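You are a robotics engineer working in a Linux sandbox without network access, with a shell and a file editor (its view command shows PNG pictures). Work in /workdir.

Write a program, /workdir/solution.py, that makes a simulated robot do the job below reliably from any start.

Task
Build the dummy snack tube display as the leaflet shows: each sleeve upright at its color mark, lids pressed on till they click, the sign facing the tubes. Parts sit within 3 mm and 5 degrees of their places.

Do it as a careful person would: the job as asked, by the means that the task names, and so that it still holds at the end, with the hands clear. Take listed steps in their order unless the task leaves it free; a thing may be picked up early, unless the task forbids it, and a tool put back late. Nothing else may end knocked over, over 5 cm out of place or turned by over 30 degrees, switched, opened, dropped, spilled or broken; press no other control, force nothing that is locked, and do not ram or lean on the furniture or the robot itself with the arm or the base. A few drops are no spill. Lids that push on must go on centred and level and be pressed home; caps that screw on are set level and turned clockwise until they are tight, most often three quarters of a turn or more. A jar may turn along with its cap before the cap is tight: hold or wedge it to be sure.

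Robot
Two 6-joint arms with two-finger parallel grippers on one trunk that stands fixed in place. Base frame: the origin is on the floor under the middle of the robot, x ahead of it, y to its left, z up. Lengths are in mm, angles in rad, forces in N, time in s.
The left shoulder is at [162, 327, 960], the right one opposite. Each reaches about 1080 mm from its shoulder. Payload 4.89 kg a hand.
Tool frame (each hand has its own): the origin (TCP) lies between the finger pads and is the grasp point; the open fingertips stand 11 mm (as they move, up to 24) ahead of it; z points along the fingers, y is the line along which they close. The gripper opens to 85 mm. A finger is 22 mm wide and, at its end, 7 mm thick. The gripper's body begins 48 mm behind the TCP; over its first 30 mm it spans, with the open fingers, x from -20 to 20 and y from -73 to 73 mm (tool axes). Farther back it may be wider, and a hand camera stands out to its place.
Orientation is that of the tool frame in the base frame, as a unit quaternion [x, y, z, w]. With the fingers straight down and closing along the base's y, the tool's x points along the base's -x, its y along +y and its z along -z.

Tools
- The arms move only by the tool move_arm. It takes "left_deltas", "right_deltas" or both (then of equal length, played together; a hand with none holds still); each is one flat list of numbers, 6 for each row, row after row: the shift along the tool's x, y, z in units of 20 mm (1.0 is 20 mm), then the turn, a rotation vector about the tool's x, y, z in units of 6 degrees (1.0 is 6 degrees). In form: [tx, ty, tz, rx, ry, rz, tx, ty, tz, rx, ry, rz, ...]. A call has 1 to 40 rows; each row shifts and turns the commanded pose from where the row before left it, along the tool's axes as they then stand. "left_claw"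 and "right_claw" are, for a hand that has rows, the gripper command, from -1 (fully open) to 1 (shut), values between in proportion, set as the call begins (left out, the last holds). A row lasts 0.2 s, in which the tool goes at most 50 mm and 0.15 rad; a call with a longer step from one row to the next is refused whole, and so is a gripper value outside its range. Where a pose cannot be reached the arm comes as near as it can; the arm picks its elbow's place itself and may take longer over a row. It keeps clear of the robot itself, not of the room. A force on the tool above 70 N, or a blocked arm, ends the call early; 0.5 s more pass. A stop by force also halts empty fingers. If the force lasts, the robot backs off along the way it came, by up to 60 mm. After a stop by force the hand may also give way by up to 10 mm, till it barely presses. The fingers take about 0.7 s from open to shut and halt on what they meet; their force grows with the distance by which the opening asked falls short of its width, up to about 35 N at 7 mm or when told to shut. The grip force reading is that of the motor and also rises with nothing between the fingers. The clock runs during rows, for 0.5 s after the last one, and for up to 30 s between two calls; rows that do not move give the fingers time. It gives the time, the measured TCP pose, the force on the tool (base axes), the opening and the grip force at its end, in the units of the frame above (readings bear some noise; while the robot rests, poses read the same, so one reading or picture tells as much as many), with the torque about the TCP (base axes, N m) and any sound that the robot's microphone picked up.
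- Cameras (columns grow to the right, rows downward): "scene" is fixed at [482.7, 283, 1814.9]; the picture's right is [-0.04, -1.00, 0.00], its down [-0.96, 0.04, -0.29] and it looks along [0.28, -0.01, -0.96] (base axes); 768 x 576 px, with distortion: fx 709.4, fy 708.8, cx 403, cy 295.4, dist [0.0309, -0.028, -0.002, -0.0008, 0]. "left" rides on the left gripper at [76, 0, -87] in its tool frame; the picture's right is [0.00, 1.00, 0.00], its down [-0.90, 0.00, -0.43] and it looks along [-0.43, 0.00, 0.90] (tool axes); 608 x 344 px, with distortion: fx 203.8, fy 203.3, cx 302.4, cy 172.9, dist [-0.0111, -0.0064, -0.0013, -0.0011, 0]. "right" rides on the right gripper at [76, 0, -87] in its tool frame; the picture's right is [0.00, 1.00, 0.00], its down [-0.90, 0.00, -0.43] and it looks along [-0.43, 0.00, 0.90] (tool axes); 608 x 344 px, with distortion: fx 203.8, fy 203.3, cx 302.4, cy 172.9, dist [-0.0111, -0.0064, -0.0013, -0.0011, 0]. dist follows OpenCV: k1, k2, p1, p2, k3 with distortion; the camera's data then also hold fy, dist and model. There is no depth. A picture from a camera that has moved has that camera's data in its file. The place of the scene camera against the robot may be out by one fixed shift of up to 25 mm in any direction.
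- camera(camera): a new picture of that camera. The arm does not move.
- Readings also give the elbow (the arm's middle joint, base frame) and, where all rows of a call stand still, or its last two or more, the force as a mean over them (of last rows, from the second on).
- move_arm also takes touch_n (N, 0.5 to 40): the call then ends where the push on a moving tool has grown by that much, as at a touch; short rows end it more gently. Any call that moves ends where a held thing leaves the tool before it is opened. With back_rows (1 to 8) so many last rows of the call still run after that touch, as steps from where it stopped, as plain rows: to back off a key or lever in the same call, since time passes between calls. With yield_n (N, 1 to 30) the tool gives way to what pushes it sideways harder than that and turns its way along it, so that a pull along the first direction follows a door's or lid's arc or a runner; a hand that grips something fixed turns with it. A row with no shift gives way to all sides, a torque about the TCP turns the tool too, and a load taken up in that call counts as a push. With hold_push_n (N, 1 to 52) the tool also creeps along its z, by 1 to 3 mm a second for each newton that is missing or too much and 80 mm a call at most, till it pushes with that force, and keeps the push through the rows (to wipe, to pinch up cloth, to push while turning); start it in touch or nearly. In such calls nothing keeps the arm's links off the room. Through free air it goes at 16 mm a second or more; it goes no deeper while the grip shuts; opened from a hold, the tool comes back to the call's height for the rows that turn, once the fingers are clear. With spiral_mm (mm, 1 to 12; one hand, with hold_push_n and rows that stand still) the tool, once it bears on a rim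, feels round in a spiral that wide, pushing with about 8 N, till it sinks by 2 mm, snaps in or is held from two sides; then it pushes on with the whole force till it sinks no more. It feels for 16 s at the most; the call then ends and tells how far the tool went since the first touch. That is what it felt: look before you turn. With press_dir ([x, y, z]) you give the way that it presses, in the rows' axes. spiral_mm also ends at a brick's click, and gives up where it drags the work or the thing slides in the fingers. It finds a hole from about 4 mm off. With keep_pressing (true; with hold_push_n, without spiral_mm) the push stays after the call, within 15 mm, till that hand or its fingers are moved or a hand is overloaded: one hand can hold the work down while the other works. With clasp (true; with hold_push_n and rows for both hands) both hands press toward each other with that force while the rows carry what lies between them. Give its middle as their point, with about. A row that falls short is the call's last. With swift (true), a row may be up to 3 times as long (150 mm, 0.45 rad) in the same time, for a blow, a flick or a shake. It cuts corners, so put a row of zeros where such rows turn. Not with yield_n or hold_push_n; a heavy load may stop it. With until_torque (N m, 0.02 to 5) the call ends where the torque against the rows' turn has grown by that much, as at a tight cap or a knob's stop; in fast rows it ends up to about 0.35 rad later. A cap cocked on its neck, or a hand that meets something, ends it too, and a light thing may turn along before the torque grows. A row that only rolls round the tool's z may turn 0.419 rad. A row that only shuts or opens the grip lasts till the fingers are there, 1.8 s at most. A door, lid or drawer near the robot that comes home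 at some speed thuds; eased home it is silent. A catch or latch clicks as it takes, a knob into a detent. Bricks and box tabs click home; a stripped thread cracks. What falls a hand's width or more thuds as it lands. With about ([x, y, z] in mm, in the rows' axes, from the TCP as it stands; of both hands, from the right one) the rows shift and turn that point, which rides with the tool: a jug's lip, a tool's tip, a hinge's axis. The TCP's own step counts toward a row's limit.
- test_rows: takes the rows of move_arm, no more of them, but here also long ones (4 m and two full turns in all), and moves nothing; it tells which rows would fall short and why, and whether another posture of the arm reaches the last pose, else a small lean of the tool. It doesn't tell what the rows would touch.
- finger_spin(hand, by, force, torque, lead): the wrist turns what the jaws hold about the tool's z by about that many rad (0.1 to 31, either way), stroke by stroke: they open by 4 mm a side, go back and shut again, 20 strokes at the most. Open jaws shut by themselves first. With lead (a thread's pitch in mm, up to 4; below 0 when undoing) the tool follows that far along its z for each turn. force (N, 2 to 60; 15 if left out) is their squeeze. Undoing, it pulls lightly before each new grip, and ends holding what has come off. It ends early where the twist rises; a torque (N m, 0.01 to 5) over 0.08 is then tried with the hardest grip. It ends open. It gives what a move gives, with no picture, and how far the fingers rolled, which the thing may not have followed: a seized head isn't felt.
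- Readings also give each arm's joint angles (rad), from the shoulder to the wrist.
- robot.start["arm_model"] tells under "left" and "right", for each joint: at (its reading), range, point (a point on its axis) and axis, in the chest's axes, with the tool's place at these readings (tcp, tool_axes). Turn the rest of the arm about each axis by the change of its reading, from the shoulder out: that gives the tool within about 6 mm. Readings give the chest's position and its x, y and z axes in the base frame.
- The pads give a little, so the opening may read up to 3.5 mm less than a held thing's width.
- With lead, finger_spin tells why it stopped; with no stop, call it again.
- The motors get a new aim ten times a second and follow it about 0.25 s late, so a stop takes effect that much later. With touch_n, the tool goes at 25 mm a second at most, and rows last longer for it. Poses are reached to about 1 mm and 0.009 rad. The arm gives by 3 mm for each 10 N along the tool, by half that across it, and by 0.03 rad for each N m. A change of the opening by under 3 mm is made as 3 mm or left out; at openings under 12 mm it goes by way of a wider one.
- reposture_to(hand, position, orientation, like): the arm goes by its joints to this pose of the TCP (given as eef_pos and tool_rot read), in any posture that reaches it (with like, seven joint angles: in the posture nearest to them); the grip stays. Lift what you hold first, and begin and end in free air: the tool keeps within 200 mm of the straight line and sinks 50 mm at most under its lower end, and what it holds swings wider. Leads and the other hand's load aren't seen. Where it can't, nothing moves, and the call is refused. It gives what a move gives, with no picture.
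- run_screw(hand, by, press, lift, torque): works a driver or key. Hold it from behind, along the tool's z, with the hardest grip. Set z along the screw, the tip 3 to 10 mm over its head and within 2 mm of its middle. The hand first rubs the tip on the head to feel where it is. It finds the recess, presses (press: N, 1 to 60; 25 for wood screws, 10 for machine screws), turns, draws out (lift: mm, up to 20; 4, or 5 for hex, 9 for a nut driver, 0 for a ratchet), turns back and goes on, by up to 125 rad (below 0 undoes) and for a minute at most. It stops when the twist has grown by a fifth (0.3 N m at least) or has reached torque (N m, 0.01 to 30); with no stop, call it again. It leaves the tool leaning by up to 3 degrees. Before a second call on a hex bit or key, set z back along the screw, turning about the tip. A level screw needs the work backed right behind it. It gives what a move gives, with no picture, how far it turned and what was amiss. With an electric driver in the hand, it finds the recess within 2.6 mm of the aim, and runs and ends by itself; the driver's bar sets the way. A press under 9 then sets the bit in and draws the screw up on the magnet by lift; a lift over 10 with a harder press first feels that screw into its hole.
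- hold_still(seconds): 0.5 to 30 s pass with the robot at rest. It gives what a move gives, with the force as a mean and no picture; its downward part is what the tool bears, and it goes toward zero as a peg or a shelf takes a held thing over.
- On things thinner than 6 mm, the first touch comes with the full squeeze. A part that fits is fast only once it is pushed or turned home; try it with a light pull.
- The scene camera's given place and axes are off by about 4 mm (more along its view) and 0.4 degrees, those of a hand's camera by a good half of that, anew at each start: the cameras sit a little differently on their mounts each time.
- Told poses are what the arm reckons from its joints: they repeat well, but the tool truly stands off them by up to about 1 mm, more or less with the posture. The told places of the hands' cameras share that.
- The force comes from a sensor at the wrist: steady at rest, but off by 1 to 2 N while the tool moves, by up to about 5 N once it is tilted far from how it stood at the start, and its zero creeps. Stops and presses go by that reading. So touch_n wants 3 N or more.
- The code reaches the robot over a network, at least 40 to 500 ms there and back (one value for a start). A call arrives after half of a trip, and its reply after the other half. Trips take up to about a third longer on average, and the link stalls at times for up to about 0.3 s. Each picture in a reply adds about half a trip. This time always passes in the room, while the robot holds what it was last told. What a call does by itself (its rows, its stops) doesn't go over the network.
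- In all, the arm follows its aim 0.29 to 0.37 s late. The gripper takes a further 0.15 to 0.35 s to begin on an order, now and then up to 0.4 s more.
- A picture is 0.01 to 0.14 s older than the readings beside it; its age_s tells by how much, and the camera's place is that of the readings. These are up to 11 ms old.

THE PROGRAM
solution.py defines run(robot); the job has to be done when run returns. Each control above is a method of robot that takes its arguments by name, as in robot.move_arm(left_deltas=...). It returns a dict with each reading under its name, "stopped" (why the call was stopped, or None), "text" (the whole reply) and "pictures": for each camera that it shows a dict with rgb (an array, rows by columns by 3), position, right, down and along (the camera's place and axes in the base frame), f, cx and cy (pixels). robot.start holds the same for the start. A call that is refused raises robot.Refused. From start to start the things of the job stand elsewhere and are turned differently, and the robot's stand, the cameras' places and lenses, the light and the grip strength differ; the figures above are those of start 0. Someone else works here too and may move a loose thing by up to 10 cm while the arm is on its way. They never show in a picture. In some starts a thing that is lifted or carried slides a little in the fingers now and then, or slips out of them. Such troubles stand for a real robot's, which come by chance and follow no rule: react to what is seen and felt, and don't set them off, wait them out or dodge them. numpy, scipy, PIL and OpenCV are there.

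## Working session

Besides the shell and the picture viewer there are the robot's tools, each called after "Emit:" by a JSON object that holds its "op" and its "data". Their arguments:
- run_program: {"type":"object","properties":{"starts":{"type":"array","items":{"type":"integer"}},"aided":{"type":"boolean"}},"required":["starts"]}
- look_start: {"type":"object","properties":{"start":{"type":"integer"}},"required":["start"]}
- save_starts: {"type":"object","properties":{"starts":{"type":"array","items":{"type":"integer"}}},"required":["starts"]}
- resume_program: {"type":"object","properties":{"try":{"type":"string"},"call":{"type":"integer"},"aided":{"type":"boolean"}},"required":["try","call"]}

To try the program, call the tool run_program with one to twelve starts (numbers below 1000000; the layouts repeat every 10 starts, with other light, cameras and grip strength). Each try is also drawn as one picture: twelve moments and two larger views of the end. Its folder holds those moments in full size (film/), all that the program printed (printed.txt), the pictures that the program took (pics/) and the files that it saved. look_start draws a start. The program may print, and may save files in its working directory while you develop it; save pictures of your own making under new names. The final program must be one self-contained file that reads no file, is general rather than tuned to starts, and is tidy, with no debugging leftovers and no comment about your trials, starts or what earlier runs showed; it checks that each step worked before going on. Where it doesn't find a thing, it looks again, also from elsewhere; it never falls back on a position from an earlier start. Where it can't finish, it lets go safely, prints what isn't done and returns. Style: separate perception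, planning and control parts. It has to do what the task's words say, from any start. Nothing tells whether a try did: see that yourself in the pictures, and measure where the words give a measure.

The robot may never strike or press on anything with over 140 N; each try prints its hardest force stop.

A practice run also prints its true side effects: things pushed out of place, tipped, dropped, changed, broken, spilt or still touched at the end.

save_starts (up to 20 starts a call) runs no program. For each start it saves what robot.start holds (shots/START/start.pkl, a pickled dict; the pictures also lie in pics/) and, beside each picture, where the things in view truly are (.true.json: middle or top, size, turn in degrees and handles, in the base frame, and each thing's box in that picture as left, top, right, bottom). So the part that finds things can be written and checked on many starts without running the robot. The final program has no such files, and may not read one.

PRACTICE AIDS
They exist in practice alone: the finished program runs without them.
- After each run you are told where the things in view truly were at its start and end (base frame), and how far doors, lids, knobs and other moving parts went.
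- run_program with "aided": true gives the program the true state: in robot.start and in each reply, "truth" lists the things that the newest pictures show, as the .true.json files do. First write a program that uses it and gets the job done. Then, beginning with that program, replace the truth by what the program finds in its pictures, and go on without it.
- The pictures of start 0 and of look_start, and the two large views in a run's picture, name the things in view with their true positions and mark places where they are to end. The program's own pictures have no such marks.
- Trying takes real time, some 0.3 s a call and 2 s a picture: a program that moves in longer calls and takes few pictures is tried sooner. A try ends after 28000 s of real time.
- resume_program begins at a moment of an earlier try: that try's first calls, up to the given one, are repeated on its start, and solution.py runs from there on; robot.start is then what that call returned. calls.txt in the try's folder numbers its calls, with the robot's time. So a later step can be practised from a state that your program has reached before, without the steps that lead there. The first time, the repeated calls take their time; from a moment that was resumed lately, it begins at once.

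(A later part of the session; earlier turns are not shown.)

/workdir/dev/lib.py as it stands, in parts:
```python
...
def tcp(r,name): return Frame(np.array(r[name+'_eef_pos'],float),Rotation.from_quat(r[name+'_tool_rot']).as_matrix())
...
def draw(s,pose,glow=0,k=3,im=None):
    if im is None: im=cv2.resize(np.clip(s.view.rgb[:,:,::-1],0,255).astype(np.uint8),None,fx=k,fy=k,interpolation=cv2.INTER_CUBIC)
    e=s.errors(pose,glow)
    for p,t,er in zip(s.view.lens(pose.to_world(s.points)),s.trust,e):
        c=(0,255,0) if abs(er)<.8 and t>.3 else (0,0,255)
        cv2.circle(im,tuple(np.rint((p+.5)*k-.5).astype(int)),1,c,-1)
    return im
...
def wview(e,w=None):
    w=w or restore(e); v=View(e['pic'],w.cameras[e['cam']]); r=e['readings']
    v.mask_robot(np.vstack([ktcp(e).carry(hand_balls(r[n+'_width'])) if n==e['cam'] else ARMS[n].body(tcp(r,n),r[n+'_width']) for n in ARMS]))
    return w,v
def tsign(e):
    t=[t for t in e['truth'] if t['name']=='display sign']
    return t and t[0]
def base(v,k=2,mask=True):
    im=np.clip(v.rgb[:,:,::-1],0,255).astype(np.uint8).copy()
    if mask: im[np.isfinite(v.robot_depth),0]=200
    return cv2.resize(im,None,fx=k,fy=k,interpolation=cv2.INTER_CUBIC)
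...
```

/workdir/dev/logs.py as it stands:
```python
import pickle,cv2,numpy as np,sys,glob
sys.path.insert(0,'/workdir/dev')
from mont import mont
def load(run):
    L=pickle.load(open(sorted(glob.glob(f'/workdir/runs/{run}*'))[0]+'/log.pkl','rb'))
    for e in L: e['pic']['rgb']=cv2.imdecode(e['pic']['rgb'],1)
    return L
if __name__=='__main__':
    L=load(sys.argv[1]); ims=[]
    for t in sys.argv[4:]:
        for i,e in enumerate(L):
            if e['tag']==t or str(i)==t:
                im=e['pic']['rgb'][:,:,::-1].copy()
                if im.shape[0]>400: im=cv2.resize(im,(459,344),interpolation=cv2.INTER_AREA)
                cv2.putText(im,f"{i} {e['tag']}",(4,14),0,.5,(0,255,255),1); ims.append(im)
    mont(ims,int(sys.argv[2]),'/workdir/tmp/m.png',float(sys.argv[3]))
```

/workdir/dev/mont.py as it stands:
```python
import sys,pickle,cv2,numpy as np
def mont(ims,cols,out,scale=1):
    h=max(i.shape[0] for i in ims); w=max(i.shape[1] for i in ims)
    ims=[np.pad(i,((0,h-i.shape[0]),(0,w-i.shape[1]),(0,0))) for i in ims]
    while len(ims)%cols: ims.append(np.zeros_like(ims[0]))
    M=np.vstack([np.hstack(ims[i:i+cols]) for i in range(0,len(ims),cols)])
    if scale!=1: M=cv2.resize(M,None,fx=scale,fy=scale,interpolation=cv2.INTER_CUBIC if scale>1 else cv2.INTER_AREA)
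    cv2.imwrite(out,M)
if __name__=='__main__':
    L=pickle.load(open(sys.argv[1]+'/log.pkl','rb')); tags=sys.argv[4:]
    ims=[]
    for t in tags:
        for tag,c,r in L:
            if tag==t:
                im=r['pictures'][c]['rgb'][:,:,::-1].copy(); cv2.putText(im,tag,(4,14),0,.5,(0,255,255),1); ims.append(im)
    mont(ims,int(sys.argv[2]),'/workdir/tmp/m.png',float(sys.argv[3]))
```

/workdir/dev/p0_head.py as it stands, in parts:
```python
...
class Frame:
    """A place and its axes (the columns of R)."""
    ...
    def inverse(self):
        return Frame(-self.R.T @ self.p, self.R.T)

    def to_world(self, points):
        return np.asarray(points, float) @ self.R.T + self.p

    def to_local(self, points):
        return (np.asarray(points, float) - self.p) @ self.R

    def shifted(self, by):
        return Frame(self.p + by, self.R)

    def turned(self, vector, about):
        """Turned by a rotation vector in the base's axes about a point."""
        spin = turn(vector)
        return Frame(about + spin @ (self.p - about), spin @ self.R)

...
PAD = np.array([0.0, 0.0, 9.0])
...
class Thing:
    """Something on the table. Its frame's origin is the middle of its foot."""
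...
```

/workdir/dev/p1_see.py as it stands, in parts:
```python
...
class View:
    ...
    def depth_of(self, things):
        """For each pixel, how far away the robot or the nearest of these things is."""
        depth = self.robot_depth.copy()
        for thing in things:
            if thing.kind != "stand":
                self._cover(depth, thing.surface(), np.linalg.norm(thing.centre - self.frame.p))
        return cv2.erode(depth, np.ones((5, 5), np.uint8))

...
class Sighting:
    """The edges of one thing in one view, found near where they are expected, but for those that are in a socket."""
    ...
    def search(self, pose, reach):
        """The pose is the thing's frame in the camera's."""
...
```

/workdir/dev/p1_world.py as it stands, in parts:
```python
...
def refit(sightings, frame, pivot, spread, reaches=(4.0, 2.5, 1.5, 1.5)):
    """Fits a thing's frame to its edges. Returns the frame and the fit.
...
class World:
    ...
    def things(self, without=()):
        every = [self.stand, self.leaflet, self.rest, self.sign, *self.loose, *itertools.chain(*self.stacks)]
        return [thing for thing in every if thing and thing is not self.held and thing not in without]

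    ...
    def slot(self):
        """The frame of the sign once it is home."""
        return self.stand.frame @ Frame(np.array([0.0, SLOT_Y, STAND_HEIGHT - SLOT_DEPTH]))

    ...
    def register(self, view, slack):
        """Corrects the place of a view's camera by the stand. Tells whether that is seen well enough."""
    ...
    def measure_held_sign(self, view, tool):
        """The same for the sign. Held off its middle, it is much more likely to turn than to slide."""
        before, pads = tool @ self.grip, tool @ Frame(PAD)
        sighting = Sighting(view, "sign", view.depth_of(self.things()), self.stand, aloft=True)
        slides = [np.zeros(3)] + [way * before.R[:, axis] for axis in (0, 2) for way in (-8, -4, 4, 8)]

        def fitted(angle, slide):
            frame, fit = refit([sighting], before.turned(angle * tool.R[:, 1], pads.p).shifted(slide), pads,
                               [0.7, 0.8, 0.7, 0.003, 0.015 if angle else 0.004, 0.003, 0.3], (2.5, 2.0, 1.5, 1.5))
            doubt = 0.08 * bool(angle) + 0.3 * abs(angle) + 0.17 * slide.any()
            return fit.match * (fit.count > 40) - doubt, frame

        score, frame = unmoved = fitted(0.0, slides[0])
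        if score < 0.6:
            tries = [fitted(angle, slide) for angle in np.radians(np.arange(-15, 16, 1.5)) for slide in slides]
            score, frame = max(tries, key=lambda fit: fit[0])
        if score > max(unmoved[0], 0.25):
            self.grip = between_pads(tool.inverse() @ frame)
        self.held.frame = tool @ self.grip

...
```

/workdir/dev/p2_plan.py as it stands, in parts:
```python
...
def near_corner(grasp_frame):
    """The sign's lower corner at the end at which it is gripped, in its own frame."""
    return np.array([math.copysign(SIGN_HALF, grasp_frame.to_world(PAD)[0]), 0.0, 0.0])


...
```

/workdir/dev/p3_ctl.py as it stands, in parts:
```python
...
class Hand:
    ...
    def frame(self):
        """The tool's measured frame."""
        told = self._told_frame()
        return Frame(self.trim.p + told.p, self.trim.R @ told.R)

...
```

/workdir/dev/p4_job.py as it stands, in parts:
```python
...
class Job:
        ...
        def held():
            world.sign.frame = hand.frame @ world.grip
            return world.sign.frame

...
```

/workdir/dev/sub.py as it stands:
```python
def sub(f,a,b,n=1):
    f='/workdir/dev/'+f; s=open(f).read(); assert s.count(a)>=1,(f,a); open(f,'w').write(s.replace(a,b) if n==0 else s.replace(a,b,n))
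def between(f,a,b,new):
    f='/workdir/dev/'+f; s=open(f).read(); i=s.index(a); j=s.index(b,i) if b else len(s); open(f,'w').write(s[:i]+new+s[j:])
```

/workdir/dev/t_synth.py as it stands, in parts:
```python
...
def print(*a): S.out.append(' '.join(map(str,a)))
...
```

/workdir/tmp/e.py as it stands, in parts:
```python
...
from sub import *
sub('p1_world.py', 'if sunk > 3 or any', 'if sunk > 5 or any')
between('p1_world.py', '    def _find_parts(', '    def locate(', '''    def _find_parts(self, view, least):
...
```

```bash
cd /workdir/dev; grep -n "def part_balls" -B2 -A22 p2_plan.py; grep -n "    def way" -A42 p2_plan.py; grep -n "    def unhidden" -A14 p1_see.py; grep -n "    def depth_of" -A22 p1_see.py; grep -n "    def error" -A12 p1_see.py; cat t_sg.py | head -40
```

```text
110-
111-
112:def part_balls(kind):
113-    """A part as balls in its own frame."""
114-    if kind == "sign":
115-        points = np.r_[grid(np.linspace(-96, 96, 13), [0], [4]),
116-                       grid(np.linspace(-96, 96, 7), [0], (35, 70, 105, 140, 176))]
117-        return np.c_[points, np.full(len(points), 4.0)]
118-    shape = SHAPES[kind]
119-    levels = np.linspace(5, shape.height - 5, 4) if shape.height > 40 else [5.0]
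120-    points = [(shape.radius - 5) * heading(angle) + z * UP for angle in np.arange(10) * np.pi / 5 for z in levels]
121-    return np.c_[points + [5 * UP], np.full(len(points) + 1, 5.5)]
122-
123-
124-@dataclass(eq=False)
125-class Body:
126-    """Balls (x, y, z, radius) in the base frame that are in an arm's way."""
127-    balls: np.ndarray
128-
129-    def surface(self):
130-        return np.r_[self.balls[:, :3] - self.balls[:, 3:], self.balls[:, :3] + self.balls[:, 3:]]
131-
132-    def distance(self, points):
133-        """With some room to spare, as the robot keeps its arms well apart."""
134-        return (cdist(points, self.balls[:, :3]) - 1.4 * self.balls[:, 3]).min(1) - 5.0
259:    def way(self, start, goal, balls, margin, floor, keep_low=False):
260-        """Polar corners of a free way between two tool frames, or None.
261-
262-        All balls stay the floor's height over the table. With keep_low the way rather leads round
263-        things than over them, so that a part that slips out has not far to fall.
264-        """
265-        a, b = self.arm.to_polar(tool_pose(start)), self.arm.to_polar(tool_pose(goal))
266-        ends = np.array([start.p, goal.p])
267-        end_spare, end_gaps, end_heights = self.check(ends, np.array([start.R, goal.R]), balls)
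268-        end_heights = end_heights.min(1)
269-
270-        def free(poses):
271-            places, axes = tool_frames(poses)
272-            spare, gaps, heights = self.check(places, axes, balls)
273-            away = np.linalg.norm(places[:, None] - ends, axis=-1)
274-            return ((spare >= np.minimum(0, (end_spare - 0.5 + 0.1 * away).min(1)))
275-                    & (gaps >= np.minimum(margin, (end_gaps - 1 + 0.2 * away).min(1)))
276-                    & (heights.min(1) >= np.minimum(floor, (end_heights - 1 + 0.5 * away).min(1))))
277-
278-        def passable(corners):
279-            poses = self._sample(corners, 12.0)
280-            return free(poses).all() and np.abs(np.diff(self.arm.solve(*tool_frames(poses))[1])).max() < 1
281-
282-        if not keep_low and passable([a, b]):
283-            return [a, b]
284-        lowest = (ends[:, 2] - end_heights).max() + floor + 4
285-        points = self._waypoints(a, b, lowest)
286-        points = np.vstack([a, b, points[free(self.arm.from_polar(points))]])
287-
288-        def lengths(some):
289-            poses = self.arm.from_polar(some) * [1, 1, 1, 90, 120, 120]
290-            dearness = 1 + keep_low * np.clip((poses[:, 2] - lowest) / 35, 0, 3)
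291-            return cdist(poses, poses) * (dearness[:, None] + dearness) / 2
292-
293-        short_legs = cheapest_route(points, lengths(points) ** 2 + 3000, passable)
294-        if short_legs:
295-            points = np.array([a, b] + short_legs[1:-1])
296-            return cheapest_route(points, lengths(points) + 25, passable) or short_legs
297-        return next(filter(passable, arches(a, b)), None)
298-
299-    def frames_along(self, corners, step):
300-        return [Frame(p, R) for p, R in zip(*tool_frames(self._sample(corners, step)))][1:]
301-
128:    def unhidden(self, local, depth):
129-        pixels = self.lens(local)
130-        return (self.inside(pixels) & (local[..., 2] > 20)
131-                & (np.linalg.norm(local, axis=-1) < self.at(depth, pixels)))
132-
133-    def find_edges(self, pixels, normals, tints, reach):
134-        """Looks along each normal for an edge whose inner side has more of the tint.
135-
136-        Returns the edges' offsets in pixels, their strengths and how much brighter their inner sides are.
137-        """
138-        steps = np.arange(-math.ceil(2 * reach) - 2, math.ceil(2 * reach) + 3) / 2
139-        along = normals[:, ::-1] * [1, -1]
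140-        profile = 0.0
141-        for aside in (-1.0, 0.0, 1.0):
142-            samples = (pixels + aside * along)[:, None] + steps[:, None] * normals[:, None]
120:    def depth_of(self, things):
121-        """For each pixel, how far away the robot or the nearest of these things is."""
122-        depth = self.robot_depth.copy()
123-        for thing in things:
124-            if thing.kind != "stand":
125-                self._cover(depth, thing.surface(), np.linalg.norm(thing.centre - self.frame.p))
126-        return cv2.erode(depth, np.ones((5, 5), np.uint8))
127-
128-    def unhidden(self, local, depth):
129-        pixels = self.lens(local)
130-        return (self.inside(pixels) & (local[..., 2] > 20)
131-                & (np.linalg.norm(local, axis=-1) < self.at(depth, pixels)))
132-
133-    def find_edges(self, pixels, normals, tints, reach):
134-        """Looks along each normal for an edge whose inner side has more of the tint.
135-
136-        Returns the edges' offsets in pixels, their strengths and how much brighter their inner sides are.
137-        """
138-        steps = np.arange(-math.ceil(2 * reach) - 2, math.ceil(2 * reach) + 3) / 2
139-        along = normals[:, ::-1] * [1, -1]
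140-        profile = 0.0
141-        for aside in (-1.0, 0.0, 1.0):
142-            samples = (pixels + aside * along)[:, None] + steps[:, None] * normals[:, None]
85:    def error(self, places):
86-        """How well this picture tells the place of what stands there."""
87-        rays = self.frame.p - places
88-        return self.calibration.slack + 0.7 * (rays ** 2).sum(-1) / (self.focal[0] * np.maximum(rays[..., 2], 10))
89-
90-    def inside(self, pixels, margin=2):
91-        return ((pixels >= margin) & (pixels <= self.size - 1 - margin)).all(-1)
92-
93-    def at(self, image, pixels):
94-        """An image's values at the nearest pixels."""
95-        whole = np.clip(np.rint(pixels), 0, self.size - 1).astype(int)
96-        return image[whole[..., 1], whole[..., 0]]
97-
--
346:    def errors(self, pose, glow=0.0):
347-        """In pixels along the normals. Bright things look wider by the glow."""
348-        return ((self.view.lens(pose.to_world(self.points)) - self.found) * self.normals).sum(1) + glow * self.glow
349-
350-
351-@dataclass
352-class Fit:
353-    values: np.ndarray
354-    match: float            # the share of the edges in sight that were found where they belong
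355-    count: int
356-
357-
358-def adjust(sightings, model, spread, reaches):
--
366:    def errors(at):
367-        return np.concatenate([s.errors(*placed) for s, placed in zip(sightings, model(at))])
368-
369-    for reach in reaches:
370-        for sighting, (pose, _) in zip(sightings, model(values)):
371-            sighting.search(pose, reach)
372-        trust, error = np.concatenate([s.trust for s in sightings]), errors(values)
373-        slopes = np.stack([(errors(values + 0.01 * step) - error) * 100 for step in np.diag(spread)], 1)
374-        move = np.zeros(len(spread))
375-        for scale in np.array([0.6, 0.4, 0.3, 0.3]) * reach:
376-            weights = 1.5 * trust / (1 + ((error + slopes @ move) / scale) ** 2) ** 2
377-            information = slopes.T @ (weights[:, None] * slopes) + np.eye(len(spread))
378-            move = -np.linalg.solve(information, slopes.T @ (weights * error) + values / spread)
from lib import *
import copy,time
from multiprocessing import Pool
C=pickle.load(open('/workdir/tmp/sg.pkl','rb'))
def case(c):
    n,i,e=c
    w,v=wview(e); t=tsign(e)
    if not t or not w.register(v,v.calibration.slack): return n,i,'noreg'
    tool=tcp(e['readings'],w.holder); s=tool@w.grip; err=np.linalg.norm(Thing('sign',s).centre-t['centre'])
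    post=w.slot().to_local(t['centre'])[2]<100; g0=w.grip; end=np.sign(near_corner(g0.inverse())[0]); cor=near_corner(g0.inverse())
    out=f"{n[:3]}:{n[9:]} {i} {e['cam'][0]} {'post' if post else 'pre '} e{err:.1f}:"
    if err>2:
        w.measure_held_sign(v,tool); return out+f" -> {np.linalg.norm(w.held.centre-t['centre']):.1f}"
    for a,d in [(0,(0,0,0)),(3,(0,0,0)),(5.3,(0,0,1)),(0,(0,0,6)),(2,(4,0,2))][:2 if post else 5]:
        w.grip=tool.inverse()@s.turned(end*math.radians(a)*s.R[:,1],tool.to_world(PAD)).shifted(s.R@np.array(d,float))
        w.measure_held_sign(v,tool); out+=f" {np.linalg.norm(w.held.frame.to_world(cor)-s.to_world(cor)):.0f}"
    return out
t0=time.time()
with Pool(2) as p: R=p.map(case,C)
for k in range(0,len(R),4): print(' | '.join(map(str,R[k:k+4])))
print(time.time()-t0)
```

```bash
cd /workdir/dev; sed -n '606,700p' p2_plan.py; grep -n "    def sees" -A12 p2_plan.py; ls mk_*; cat mk_sg.py 2>/dev/null | head -20; cat lib.py | head -50; nproc
```

```text
# ---- moving the sign

SIGN_TILT = math.radians(5)     # within its plane, so that one corner finds the slot first
SIGN_INSET = 6.0                # of that corner from its place along the slot
SIGN_OPENING = 40.0
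STEADYING_OPENING = 24.0
STEADYING_SPAN = (-13.0, 20.0)  # of the strokes, across the slot


def sign_grasps():
    """Grips of the top edge near one of its ends."""
    grasps, sign, balls = [], Thing("sign", ORIGIN), hand_balls(3.0)
    for end, offset, facing, degrees in itertools.product((-1, 1), (70, 86, 50, 25), (1, -1), range(-60, 61, 10)):
        tool = tool_frame(np.zeros(3), 0.0 if end * facing > 0 else np.pi, math.radians(degrees))
        tool = tool.shifted(np.array([end * offset, 0, SIGN_HEIGHT - 17]) - tool.R @ PAD)
        body = tool.carry(balls[balls[:, 2] < -55])
        if (sign.distance(body[:, :3]) - body[:, 3]).min() > 8:
            cost = 0.4 * abs(degrees) + 0.3 * abs(offset - 70) + 8 * (facing < 0)
            grasps.append(Grasp(tool, BOXES["sign"][1], BOXES["sign"][1], cost))
    return grasps


def near_corner(grasp_frame):
    """The sign's lower corner at the end at which it is gripped, in its own frame."""
    return np.array([math.copysign(SIGN_HALF, grasp_frame.to_world(PAD)[0]), 0.0, 0.0])


def sign_entry(slot, corner, height):
    """The sign's frame, tilted, with a corner over the slot at a height above the stand."""
    end = np.sign(corner[0])
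    return slot.turned(end * SIGN_TILT * slot.R[:, 1], slot.to_world(corner)).shifted(
        (SLOT_DEPTH + height) * UP - end * SIGN_INSET * slot.R[:, 0])


def sign_taking_costs(planner, frame, grasps, rise):
    picks = [frame @ grasp.frame for grasp in grasps]
    choices = [[pick, backed(pick, 50), lift_pose(planner.arm, pick, rise)] for pick in picks]
    return planner.costs(choices, hand_balls(SIGN_OPENING), 6.0) + [grasp.cost for grasp in grasps]


def slotting_costs(planner, grasps):
    """The tool's frames over the slot, and what it costs to put the sign into it, for each grasp."""
    slot = planner.world.slot()
    shifts = [12 * UP] + [across * slot.R[:, 1] for across in STEADYING_SPAN]
    choices = [[sign_entry(slot, near_corner(grasp.frame), HOVER) @ grasp.frame, backed(slot @ grasp.frame, 50)]
               + [slot.shifted(shift) @ grasp.frame for shift in shifts] for grasp in grasps]
    return [choice[0] for choice in choices], planner.costs(choices, hand_balls(STEADYING_OPENING), 5.0)


def plan_sign(planner):
    """A move that takes the upright sign from where it is to over the slot, or None."""
    sign, grasps = planner.world.sign, sign_grasps()
    planner = planner.without(sign)
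    hovers, costs = slotting_costs(planner.alone(), grasps)
    costs += sign_taking_costs(planner, sign.frame, grasps, clear_height(planner.world, sign))
    moves = [Move(sign, grasp, SIGN_OPENING, hover, cost) for grasp, hover, cost in zip(grasps, hovers, costs)]
    return first_with_way(planner.alone(), moves)


def arm_gaps(*sides):
    """For two (arm, tool frames): the gap between the arms at each pair of their frames."""
    bodies = (np.array([arm.body(tool, SIGN_OPENING) for tool in tools]) for arm, tools in sides)
    firsts, lasts = (balls[:, balls[0, :, 3] > 20] for balls in bodies)
    balls = lasts.reshape(-1, 4)
    gaps = [Body(first).distance(balls[:, :3]) - 1.4 * balls[:, 3] for first in firsts]
    return np.reshape(gaps, (len(firsts), len(lasts), -1)).min(2)


def plan_handover(giver, taker):
    """The giver's move that brings the sign to where the taker can grip its other end, or None."""
    world, sign = giver.world, giver.world.sign
    giver, taker = giver.without(sign), taker.alone().without(sign)
    grasps = np.array([grasp for grasp in sign_grasps() if abs(grasp.frame.to_world(PAD)[0]) > 60])
    ends = np.array([near_corner(grasp.frame)[0] for grasp in grasps])
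    first_costs = sign_taking_costs(giver, sign.frame, grasps, clear_height(world, sign))
    last_costs = slotting_costs(taker, grasps)[1]
    moves = []
    for place, yaw in itertools.product(free_places(world, sign, (giver.arm, taker.arm), 30.0), YAWS[::2]):
        meeting = standing(*place + 25 * UP, yaw)
        room = min(thing.distance(meeting.carry(part_balls("sign"))[:, :3]).min() for thing in world.things([sign]))
        if room < 25:
            continue
        giving = first_costs + sign_taking_costs(giver, meeting, grasps, 0.0) + max(70 - room, 0)
        taking = last_costs + sign_taking_costs(taker, meeting, grasps, LIFT)
        for end in (-SIGN_HALF, SIGN_HALF):
            firsts, lasts = np.isfinite(giving) & (ends == end), np.isfinite(taking) & (ends != end)
            if firsts.any() and lasts.any():
                hovers, picks = ([meeting @ grasp.frame for grasp in grasps[some]] for some in (firsts, lasts))
                gaps = arm_gaps((giver.arm, hovers), (taker.arm, picks))
                costs = giving[firsts] + np.where(gaps > 25, taking[lasts], np.inf).min(1)
                best = costs.argmin()
                moves.append(Move(sign, grasps[firsts][best], SIGN_OPENING, hovers[best], costs[best]))
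    return first_with_way(giver, moves)


214:    def sees(self, eye, target):
215-        """Whether nothing stands between a place and the surroundings of a target."""
216-        line = np.linspace(eye, target + 45 * unit(eye - target), 40)
217-        return all(thing.distance(line).min() > 6 for thing in self.obstacles)
218-
219-    def _sample(self, corners, step):
220-        """Poses along polar corners; each corner comes twice, so that the arm does not cut it."""
221-        pieces = []
222-        for a, b in zip(corners, corners[1:]):
223-            change = np.abs(b - a)
224-            length = np.linalg.norm([change[0], change[1] * max(a[0], b[0]), change[2]])
225-            count = max(1, math.ceil(max(length / step, np.linalg.norm(change[3:]) / min(0.125, step / 200))))
226-            pieces.append(np.linspace(a, b, count + 1))
mk_gone.py
mk_held.py
mk_locs.py
mk_sg.py
from lib import *
import os
out=[]
for d in sorted(glob.glob('/workdir/runs/0*')):
    n=os.path.basename(d)
    if int(n[:3])<26 or not os.path.exists(d+'/log.pkl'): continue
    if 'setting up the sign' not in open(d+'/trace.txt').read(): continue
    L=pickle.load(open(d+'/log.pkl','rb')); k=0
    for i,e in enumerate(L):
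        if e['tag']=='measure_sign_in_hand/look_at' or e['cam']=='scene' and e['tag']=='add_sign/insert_sign':
            e['pic']['rgb']=cv2.imdecode(e['pic']['rgb'],1); out.append((n,i,e))
pickle.dump(out,open('/workdir/tmp/sg.pkl','wb')); print(len(out))
import sys,pickle,json,glob
sys.path.insert(0,'/workdir/dev')
from logs import load
from mont import mont
for _f in ('p0_head','p1_see','p1_world','p2_plan'):
    exec(compile(open(f'/workdir/dev/{_f}.py').read(),_f,'exec'),globals())
np.set_printoptions(precision=2,suppress=True,linewidth=200)
def small(v): return Frame(np.array(v[:3],float),turn(v[3:6]))
def tcp(r,name): return Frame(np.array(r[name+'_eef_pos'],float),Rotation.from_quat(r[name+'_tool_rot']).as_matrix())
def mkview(e,corr=Frame(np.zeros(3))):
    v=View(e['pic'],corr if isinstance(corr,Calibration) else Calibration(0.,corr))
    if e['cam']!='scene':
        b=hand_balls(e['readings'][e['cam']+'_width']); b[:,:3]=tcp(e['readings'],e['cam']).to_world(b[:,:3]); v.mask_robot(b)
    return v
def truth_things(T):
    out=[]
    for t in T:
        n=t['name']; c=t['centre']; y=math.radians(t['yaw']); z=t['foot_top_z'][0]
        if n=='display stand': out.append(Thing('stand',standing(c[0],c[1],740,y)))
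        elif n=='display sign': out.append(Thing('sign',standing(c[0],c[1],z,y)))
        elif n=='sign rest': out.append(Thing('rest',standing(c[0],c[1],z,y-np.pi/2)))
        elif n in('tube lid','wooden core','ballast weight') or 'sleeve' in n:
            k=n.split()[-1]; th=Thing(k,standing(c[0],c[1],z),1.0,True,np.array([50.*(n.split()[0]==q) for q in COLORS])); th.tilt=t['tilt']; out.append(th)
    return out
def draw(s,pose,glow=0,k=3,im=None):
    if im is None: im=cv2.resize(np.clip(s.view.rgb[:,:,::-1],0,255).astype(np.uint8),None,fx=k,fy=k,interpolation=cv2.INTER_CUBIC)
    e=s.errors(pose,glow)
    for p,t,er in zip(s.view.lens(pose.to_world(s.points)),s.trust,e):
        c=(0,255,0) if abs(er)<.8 and t>.3 else (0,0,255)
        cv2.circle(im,tuple(np.rint((p+.5)*k-.5).astype(int)),1,c,-1)
    return im
MOUNT=Frame(np.array([75.68,0,-87.]),Rotation.from_euler('xyz',[-.4453,0,np.pi/2]).as_matrix())
def ktcp(e): return camera_frame(e['pic'])@MOUNT.inverse()
def restore(e):
    memo={}
    def go(o):
        if isinstance(o,list): return [go(v) for v in o]
        if isinstance(o,dict) and '_type' in o:
            if o['_id'] in memo: return memo[o['_id']]
            c=globals()[o['_type']]; x=object.__new__(c); memo[o['_id']]=x
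            for k,v in o.items():
                if k[0]!='_': object.__setattr__(x,k,go(v))
            return x
        if isinstance(o,dict): return {k:go(v) for k,v in o.items()}
        return o
    w=go(pickle.loads(e['world']))
    for k,v in vars(World()).items():
        if not hasattr(w,k): setattr(w,k,v)
    return w
_st=pickle.load(open('/workdir/shots/0/start.pkl','rb')); ARMS={n:Arm(n,_st) for n in('left','right')}
2
```

```bash
cd /workdir/dev; python3 mk_sg.py; cp t_sg.py t_sg_old.py; cat > t_sg.py <<'E'
from lib import *
import copy,time
from multiprocessing import Pool
C=pickle.load(open('/workdir/tmp/sg.pkl','rb'))
C=[c for c in C if not c[0].startswith('045') and not (c[0].startswith('050_start221') and c[1]>60)][int(sys.argv[1])::int(sys.argv[2])]
def meas(w,v,tool):
    f=v.frame; n=0
    for _ in range(2):
        r=w.register(v,v.calibration.slack); w.measure_held_sign(v,tool)
        if r: break
        n+=1
    v.frame=f; return "'"*n
def case(c):
    n,i,e=c
    w,v=wview(e); t=tsign(e)
    if not w.holder: return 'nohold'
    tool=tcp(e['readings'],w.holder); s=tool@w.grip; g0=w.grip; end=np.sign(near_corner(g0.inverse())[0]); cor=near_corner(g0.inverse())
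    if not t:
        q=meas(w,v,tool)
        if w.grip is not g0: return f"{n[:3]}:{n[9:]} {i} moved{q} {np.linalg.norm(w.held.centre-Thing('sign',s).centre):.1f}"
        t={'centre':Thing('sign',s).centre}
    err=np.linalg.norm(Thing('sign',s).centre-t['centre'])
    post=w.slot().to_local(t['centre'])[2]<100 and err<10
    out=f"{n[:3]}:{n[9:]} {i} {e['cam'][0]} {'post' if post else 'pre '} e{err:.1f}:"
    if err>2:
        q=meas(w,v,tool); return out+f" -> {np.linalg.norm(w.held.centre-t['centre']):.1f}{q}"
    for a,d in [(0,(0,0,0)),(3,(0,0,0)),(0,(0,0,6)),(0,(0,0,14)),(2,(0,0,22))][:2 if post else 5]:
        w.grip=tool.inverse()@s.turned(end*math.radians(a)*s.R[:,1],tool.to_world(PAD)).shifted(s.R@np.array(d,float)); w.held.frame=tool@w.grip
        q=meas(w,v,tool); out+=f" {np.linalg.norm(w.held.frame.to_world(cor)-s.to_world(cor)):.0f}{q}"
    return out
t0=time.time()
with Pool(2) as p: R=p.map(case,C)
for k in range(0,len(R),4): print(' | '.join(map(str,R[k:k+4])))
print(time.time()-t0)
E
python3 - <<'E'
from sub import *
sub('p1_world.py', """        slides = [np.zeros(3)] + [way * before.R[:, axis] for axis in (0, 2) for way in (-8, -4, 4, 8)]
""", """        slides = ([way * before.R[:, 0] for way in (0, -8, -4, 4, 8)]
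                  + [way * before.R[:, 2] for way in np.arange(8, -SIGN_SAG, -4) if way])
""")
E
grep -n "SIGN_HALF\s*[,=]\|SIGN_HEIGHT.*=\|^PAD" p0_head.py p1_see.py p2_plan.py | head; sed -n 50,70p lib.py
```

```text
150
p0_head.py:33:SIGN_HALF, SIGN_HEIGHT, SIGN_STRIPE = 100.0, 180.0, 6.0
p0_head.py:154:PAD = np.array([0.0, 0.0, 9.0])
p1_see.py:288:    pieces += rectangle_edges(eyes, spacing, (0, 0), (SIGN_HALF, half), SIGN_HEIGHT, tint, (0, 2))
p1_see.py:290:        foot = np.array([x * SIGN_HALF, y * half, 0])
p2_plan.py:630:    return np.array([math.copysign(SIGN_HALF, grasp_frame.to_world(PAD)[0]), 0.0, 0.0])
p2_plan.py:690:        for end in (-SIGN_HALF, SIGN_HALF):
_st=pickle.load(open('/workdir/shots/0/start.pkl','rb')); ARMS={n:Arm(n,_st) for n in('left','right')}
def wview(e,w=None):
    w=w or restore(e); v=View(e['pic'],w.cameras[e['cam']]); r=e['readings']
    v.mask_robot(np.vstack([ktcp(e).carry(hand_balls(r[n+'_width'])) if n==e['cam'] else ARMS[n].body(tcp(r,n),r[n+'_width']) for n in ARMS]))
    return w,v
def tsign(e):
    t=[t for t in e['truth'] if t['name']=='display sign']
    return t and t[0]
def base(v,k=2,mask=True):
    im=np.clip(v.rgb[:,:,::-1],0,255).astype(np.uint8).copy()
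    if mask: im[np.isfinite(v.robot_depth),0]=200
    return cv2.resize(im,None,fx=k,fy=k,interpolation=cv2.INTER_CUBIC)
def show(v,thing,depth=None,k=2,im=None,reach=1.5):
    s=Sighting(v,thing.kind,v.robot_depth if depth is None else depth); pose=v.frame.inverse()@thing.frame; s.search(pose,reach)
    return draw(s,pose,0,k,base(v,k) if im is None else im)
def step_state(run,k):
    S=pickle.load(open(sorted(glob.glob(f'/workdir/runs/{run}*'))[0]+'/steps.pkl','rb')); memo={}
    def go(o):
        if isinstance(o,list): return [go(v) for v in o]
        if isinstance(o,dict) and '_type' in o:
            if o['_id'] in memo: return memo[o['_id']]
```

```bash
cd /workdir/dev; sed -n 20,45p p0_head.py; python3 - <<'E'
from sub import *
sub('p0_head.py', """PAD = np.array([0.0, 0.0, 9.0])""", """SIGN_SAG = 28.0     # how far the sign can slide down between the pads before it is lost
PAD = np.array([0.0, 0.0, 9.0])""")
E
sed -n 148,165p p0_head.py; timeout 550 python3 t_sg.py 0 3
```

```text
# ======================================================================================

UP = np.array([0.0, 0.0, 1.0])
NOMINAL_TABLE_Z = 740.0
COLORS = ("green", "pink", "blue")

# The stand's x runs along it and its y from the marks to the slot. The sign is printed on its -y face.
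BOXES = {"stand": (270.0, 120.0, 23.0), "sign": (200.0, 3.0, 180.0), "rest": (120.0, 56.0, 21.0),
         "leaflet": (420.0, 4.0, 297.0)}
STAND_HALF, STAND_HEIGHT = (135.0, 60.0), 23.0
POCKET_X, POCKET_Y, POCKET_DEPTH = (-87.0, 0.0, 87.0), -14.0, 5.0
MARK_HALF, MARK_Y = (26.0, 6.5), -53.5
SLOT_HALF, SLOT_Y, SLOT_DEPTH = (101.0, 1.9), 46.05, 17.0
SIGN_HALF, SIGN_HEIGHT, SIGN_STRIPE = 100.0, 180.0, 6.0
REST_HALF, REST_HEIGHT, REST_FLOOR = (60.0, 28.0), 21.0, 5.0
LEAFLET_LEAN = math.radians(30)

DISC_HEIGHT, KNOB_RADIUS, KNOB_TOP_RADIUS = 9.5, 11.0, 9.4
CORE_TOP_RADIUS, CORE_TAPER, CORE_BORE = 21.8, 2.5, 11.5
SLEEVE_BORE, SLEEVE_BAND = 24.3, 6.5


@dataclass(frozen=True)
class Shape:
    """A round part: its size, where and how hard it is gripped, and how it joins the display."""
    radius: float
def grid(*axes):
    return np.stack(np.meshgrid(*axes, indexing="ij"), -1).reshape(-1, len(axes)).astype(float)


# In the tool frame: the hand's camera and the middle of the shut pads.
HAND_CAMERA = Frame(np.array([75.7, 0.0, -87.0]), turn([0, -0.4453, 0]) @ turn_z(np.pi / 2))
SIGN_SAG = 28.0     # how far the sign can slide down between the pads before it is lost
PAD = np.array([0.0, 0.0, 9.0])


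def fingertip_reach(opening):
    """How far the fingertips stand ahead of the TCP; they swing on a parallel linkage."""
    return math.sqrt(57.5 ** 2 - (opening / 2 - 5.7) ** 2) - 33.0


def between_pads(grip):
    """The sign's frame in the tool's, once the fingers have pressed it flat between them."""
    normal = grip.R[:, 1]
026:40 94 r pre  e1.1: 0 1 1 1 5 | 026:41 95 r post e1.0: 0 1 | 026:44 148 r pre  e0.6: 0 0 0 0 1 | 026:45 105 r post e1.3: 0 0
031:48 50 l pre  e0.3: 0 1 2 2 22 | 032:44 111 r post e1.0: 0 1 | 032:49 106 r pre  e0.9: 0 3 2 2 3 | 036:51 175 r post e1.3: 0 1
036:55 142 r pre  e1.0: 0 1 1 1 1 | 036:56 130 r post e0.6: 0 2 | 037:57 126 l pre  e0.8: 0 1 6 14 2 | 037:58 158 l post e0.5: 0 2
038:46 20 r pre  e1.0: 0 4 6 14 7 | 040:50 101 r post e0.5: 0 9 | 041:61 99 r pre  e0.7: 0 0 1 1 1 | 041:62 111 r post e0.5: 0 9
041:65 101 r pre  e1.1: 0 1 1 1 1 | 041:65 142 r post e1.5: 0 2 | 041:66 104 r pre  e8.2: -> 10.3 | 041:66 116 r post e3.4: -> 3.4
041:68 97 l pre  e0.6: 0 2 1 1 22 | 041:69 103 r post e0.9: 0 0 | 042:66 99 r pre  e0.7: 0 0 6 16 2 | 042:67 109 l post e0.6: 0 0
044:71 135 r pre  e8.0: -> 0.7 | 044:72 129 r post e1.2: 0 1 | 044:77 145 l pre  e0.2: 0 0 6 14 6 | 046:66 25 r post e0.5: 0 1
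049:210 99 r pre  e0.0: 0 0 6 0 5 | 049:211 113 r post e0.0: 0 0 | 049:214 121 r pre  e0.0: 0 1 1 1 1 | 049:215 109 r post e0.0: 0 0
049:216 113 r pre  e0.0: 0 2 6 2 6 | 049:217 106 l post e0.0: 0 0 | 049:219 99 r pre  e0.0: 0 0 2 2 2 | 050:221 24 r pre  e30.6: -> 30.6''
050:221 49 r pre  e31.6: -> 31.6''
182.39348793029785
```

```bash
cd /workdir/dev; cat > t_sg2.py <<'E'
from lib import *
C=pickle.load(open('/workdir/tmp/sg.pkl','rb'))
want=[('031','48',50),('037','57',126),('038','46',20),('041','68',97),('042','66',99),('044','77',145),('050','221',18),('041','66',104)]
ims=[]
for n,i,e in C:
    if (n[:3],n[9:],i) not in want: continue
    w,v=wview(e); tool=tcp(e['readings'],w.holder); s=tool@w.grip; r=w.register(v,v.calibration.slack)
    sg=Sighting(v,'sign',v.depth_of(w.things()),w.stand,aloft=True); pads=tool@Frame(PAD); out=[]
    for d in (0,6,14,22,-14,-22):
        f,fit=refit([sg],s.shifted(d*s.R[:,2]),pads,[0.7,0.8,0.7,0.003,0.004,0.003,0.3],(2.5,2,1.5,1.5)); out.append(f"{fit.match:.2f}/{fit.count}")
    print(n,i,r,out)
    pose=v.frame.inverse()@s; sg.search(pose,1.5); ims.append(draw(sg,pose,0,2,base(v,2))[:,250:950])
mont(ims,3,'/workdir/tmp/m.png',0.75)
E
python3 t_sg2.py; sed -n 268,300p p1_see.py; sed -n 305,345p p1_see.py
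```

```text
031_start48 50 True ['0.62/237', '0.42/235', '0.40/182', '0.51/142', '0.27/237', '0.33/231']
037_start57 126 True ['0.68/176', '0.65/167', '0.55/160', '0.50/169', '0.45/181', '0.40/196']
038_start46 20 True ['0.66/167', '0.68/163', '0.68/161', '0.39/156', '0.47/148', '0.48/124']
041_start66 104 True ['0.25/164', '0.25/161', '0.14/158', '0.13/153', '0.21/139', '0.21/117']
041_start68 97 True ['0.66/240', '0.45/235', '0.33/231', '0.53/145', '0.31/239', '0.35/233']
042_start66 99 True ['0.62/163', '0.62/159', '0.40/156', '0.37/151', '0.56/148', '0.51/118']
044_start77 145 True ['0.63/182', '0.67/165', '0.52/159', '0.47/167', '0.45/188', '0.53/193']
050_start221 18 False ['0.08/319', '0.07/315', '0.03/315', '0.07/308', '0.09/310', '0.06/281']
                  ring_edge(eyes, n, radius, 0.0, 0, -90, WARM),
                  ring_edge(eyes, n // 2, CORE_BORE, 0.0, -90, -90, BRIGHT, BRIGHT),
                  side_edges(eyes, n // 4, radius, 0.0, top - CORE_TAPER, WARM)]
    elif kind == "sleeve":
        pieces = [ring_edge(eyes, n, radius, top, 90, 0, ANY_TINT, ANY_TINT),
                  ring_edge(eyes, n, SLEEVE_BORE, top, 90, 90, DARK, DARK),
                  ring_edge(eyes, n, radius - 0.8, SLEEVE_BAND, 0, 0, DARK, DARK, top),
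                  side_edges(eyes, n // 4, radius, SLEEVE_BAND, top, ANY_TINT)]
    else:
        pieces = [ring_edge(eyes, n, radius, top, 90, 0, YELLOW, *((ANY_TINT,) if aloft else (BRIGHT, top))),
                  ring_edge(eyes, n, radius, 0.0, -12 if aloft else 0, -90, YELLOW),
                  side_edges(eyes, n // 16, radius, 0.0, top, YELLOW)]
    return pieces


def sign_edges(eyes, spacing):
    """Seen edge-on, the sign shows its top and an end as strips that may be darker than what is behind."""
    edge_on, half = np.abs(unit(eyes)[:, 1:2]) < 0.04, BOXES["sign"][1] / 2
    tint = np.where(edge_on[..., None], ANY_TINT, BRIGHT)
    pieces = face_edges(eyes, spacing, "sign", -1, PINK, SIGN_STRIPE) + face_edges(eyes, spacing, "sign", 1, ANY_TINT)
    pieces += rectangle_edges(eyes, spacing, (0, 0), (SIGN_HALF, half), SIGN_HEIGHT, tint, (0, 2))
    for x, y in itertools.product((-1, 1), (-1, 1)):
        foot = np.array([x * SIGN_HALF, y * half, 0])
        end = line_edge(eyes, 2 * spacing, foot, foot + SIGN_HEIGHT * UP, (0, y, 0), ANY_TINT, (x, 0, 0))
        pieces.append(end[:4] + (end[4] & edge_on,))
    return pieces


def straight_edges(kind, eyes, spacing):
    if kind == "stand":
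        pieces = rectangle_edges(eyes, spacing, (0, 0), STAND_HALF, STAND_HEIGHT, BRIGHT, unless=STAND_HEIGHT)
        pieces += rectangle_edges(eyes, spacing, (0, SLOT_Y), SLOT_HALF, STAND_HEIGHT, DARK)
        for x in POCKET_X:
        pieces = sign_edges(eyes, spacing)
    else:       # the rest, with the sign in it
        pieces = rectangle_edges(eyes, spacing, (0, 0), REST_HALF, REST_HEIGHT, WARM)
        pieces = [piece[:4] + (piece[4] & (piece[0][:, 1] * eyes[:, 1:2] > -3000),) for piece in pieces]
        for side in (-1, 1):
            pieces += [(piece[0] + REST_FLOOR * UP,) + piece[1:4] + (piece[4] | (np.abs(unit(eyes)[:, 1:2]) < 0.1),)
                       for piece in face_edges(eyes, 2 * spacing, "sign", side, ANY_TINT)[1:]]
    return pieces


def outline(kind, eyes, density=1.0, aloft=False):
    """The edges of a kind of thing, as seen from each of some places in its own frame."""
    if kind in SHAPES:
        return Outline.joined(round_edges(kind, eyes, round(64 * density), aloft))
    return Outline.joined(straight_edges(kind, eyes, 3.0 / density))


class Sighting:
    """The edges of one thing in one view, found near where they are expected, but for those that are in a socket."""

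    def __init__(self, view, kind, depth, socket=None, aloft=False):
        self.view, self.kind, self.depth, self.socket, self.aloft = view, kind, depth, socket, aloft

    def search(self, pose, reach):
        """The pose is the thing's frame in the camera's."""
        edges = outline(self.kind, pose.inverse().p[None], aloft=self.aloft)
        local = pose.to_world(edges.points[0])
        sunk = self.socket is not None and self.socket.distance(self.view.frame.to_world(local)) < 1
        edges = edges.first(edges.in_sight[0] & self.view.unhidden(local, self.depth) & np.logical_not(sunk))
        self.points = edges.points
        pixels = self.view.lens(pose.to_world(edges.points))
        normals = unit(self.view.lens(pose.to_world(edges.points + 0.2 * edges.tangents)) - pixels)[:, ::-1] * [1, -1]
        out = self.view.lens(pose.to_world(edges.points + 0.2 * edges.outward)) - pixels
        self.normals = normals * np.where((normals * out).sum(1) < 0, -1, 1)[:, None]
        offsets = strengths = brighter = np.zeros(0)
        if len(pixels):
            offsets, strengths, brighter = self.view.find_edges(pixels, self.normals, edges.tints, reach)
        self.glow = np.tanh(brighter / 30)
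        self.found = pixels + offsets[:, None] * self.normals
        self.trust = strengths ** 2 / (strengths ** 2 + 12.0 ** 2)
```

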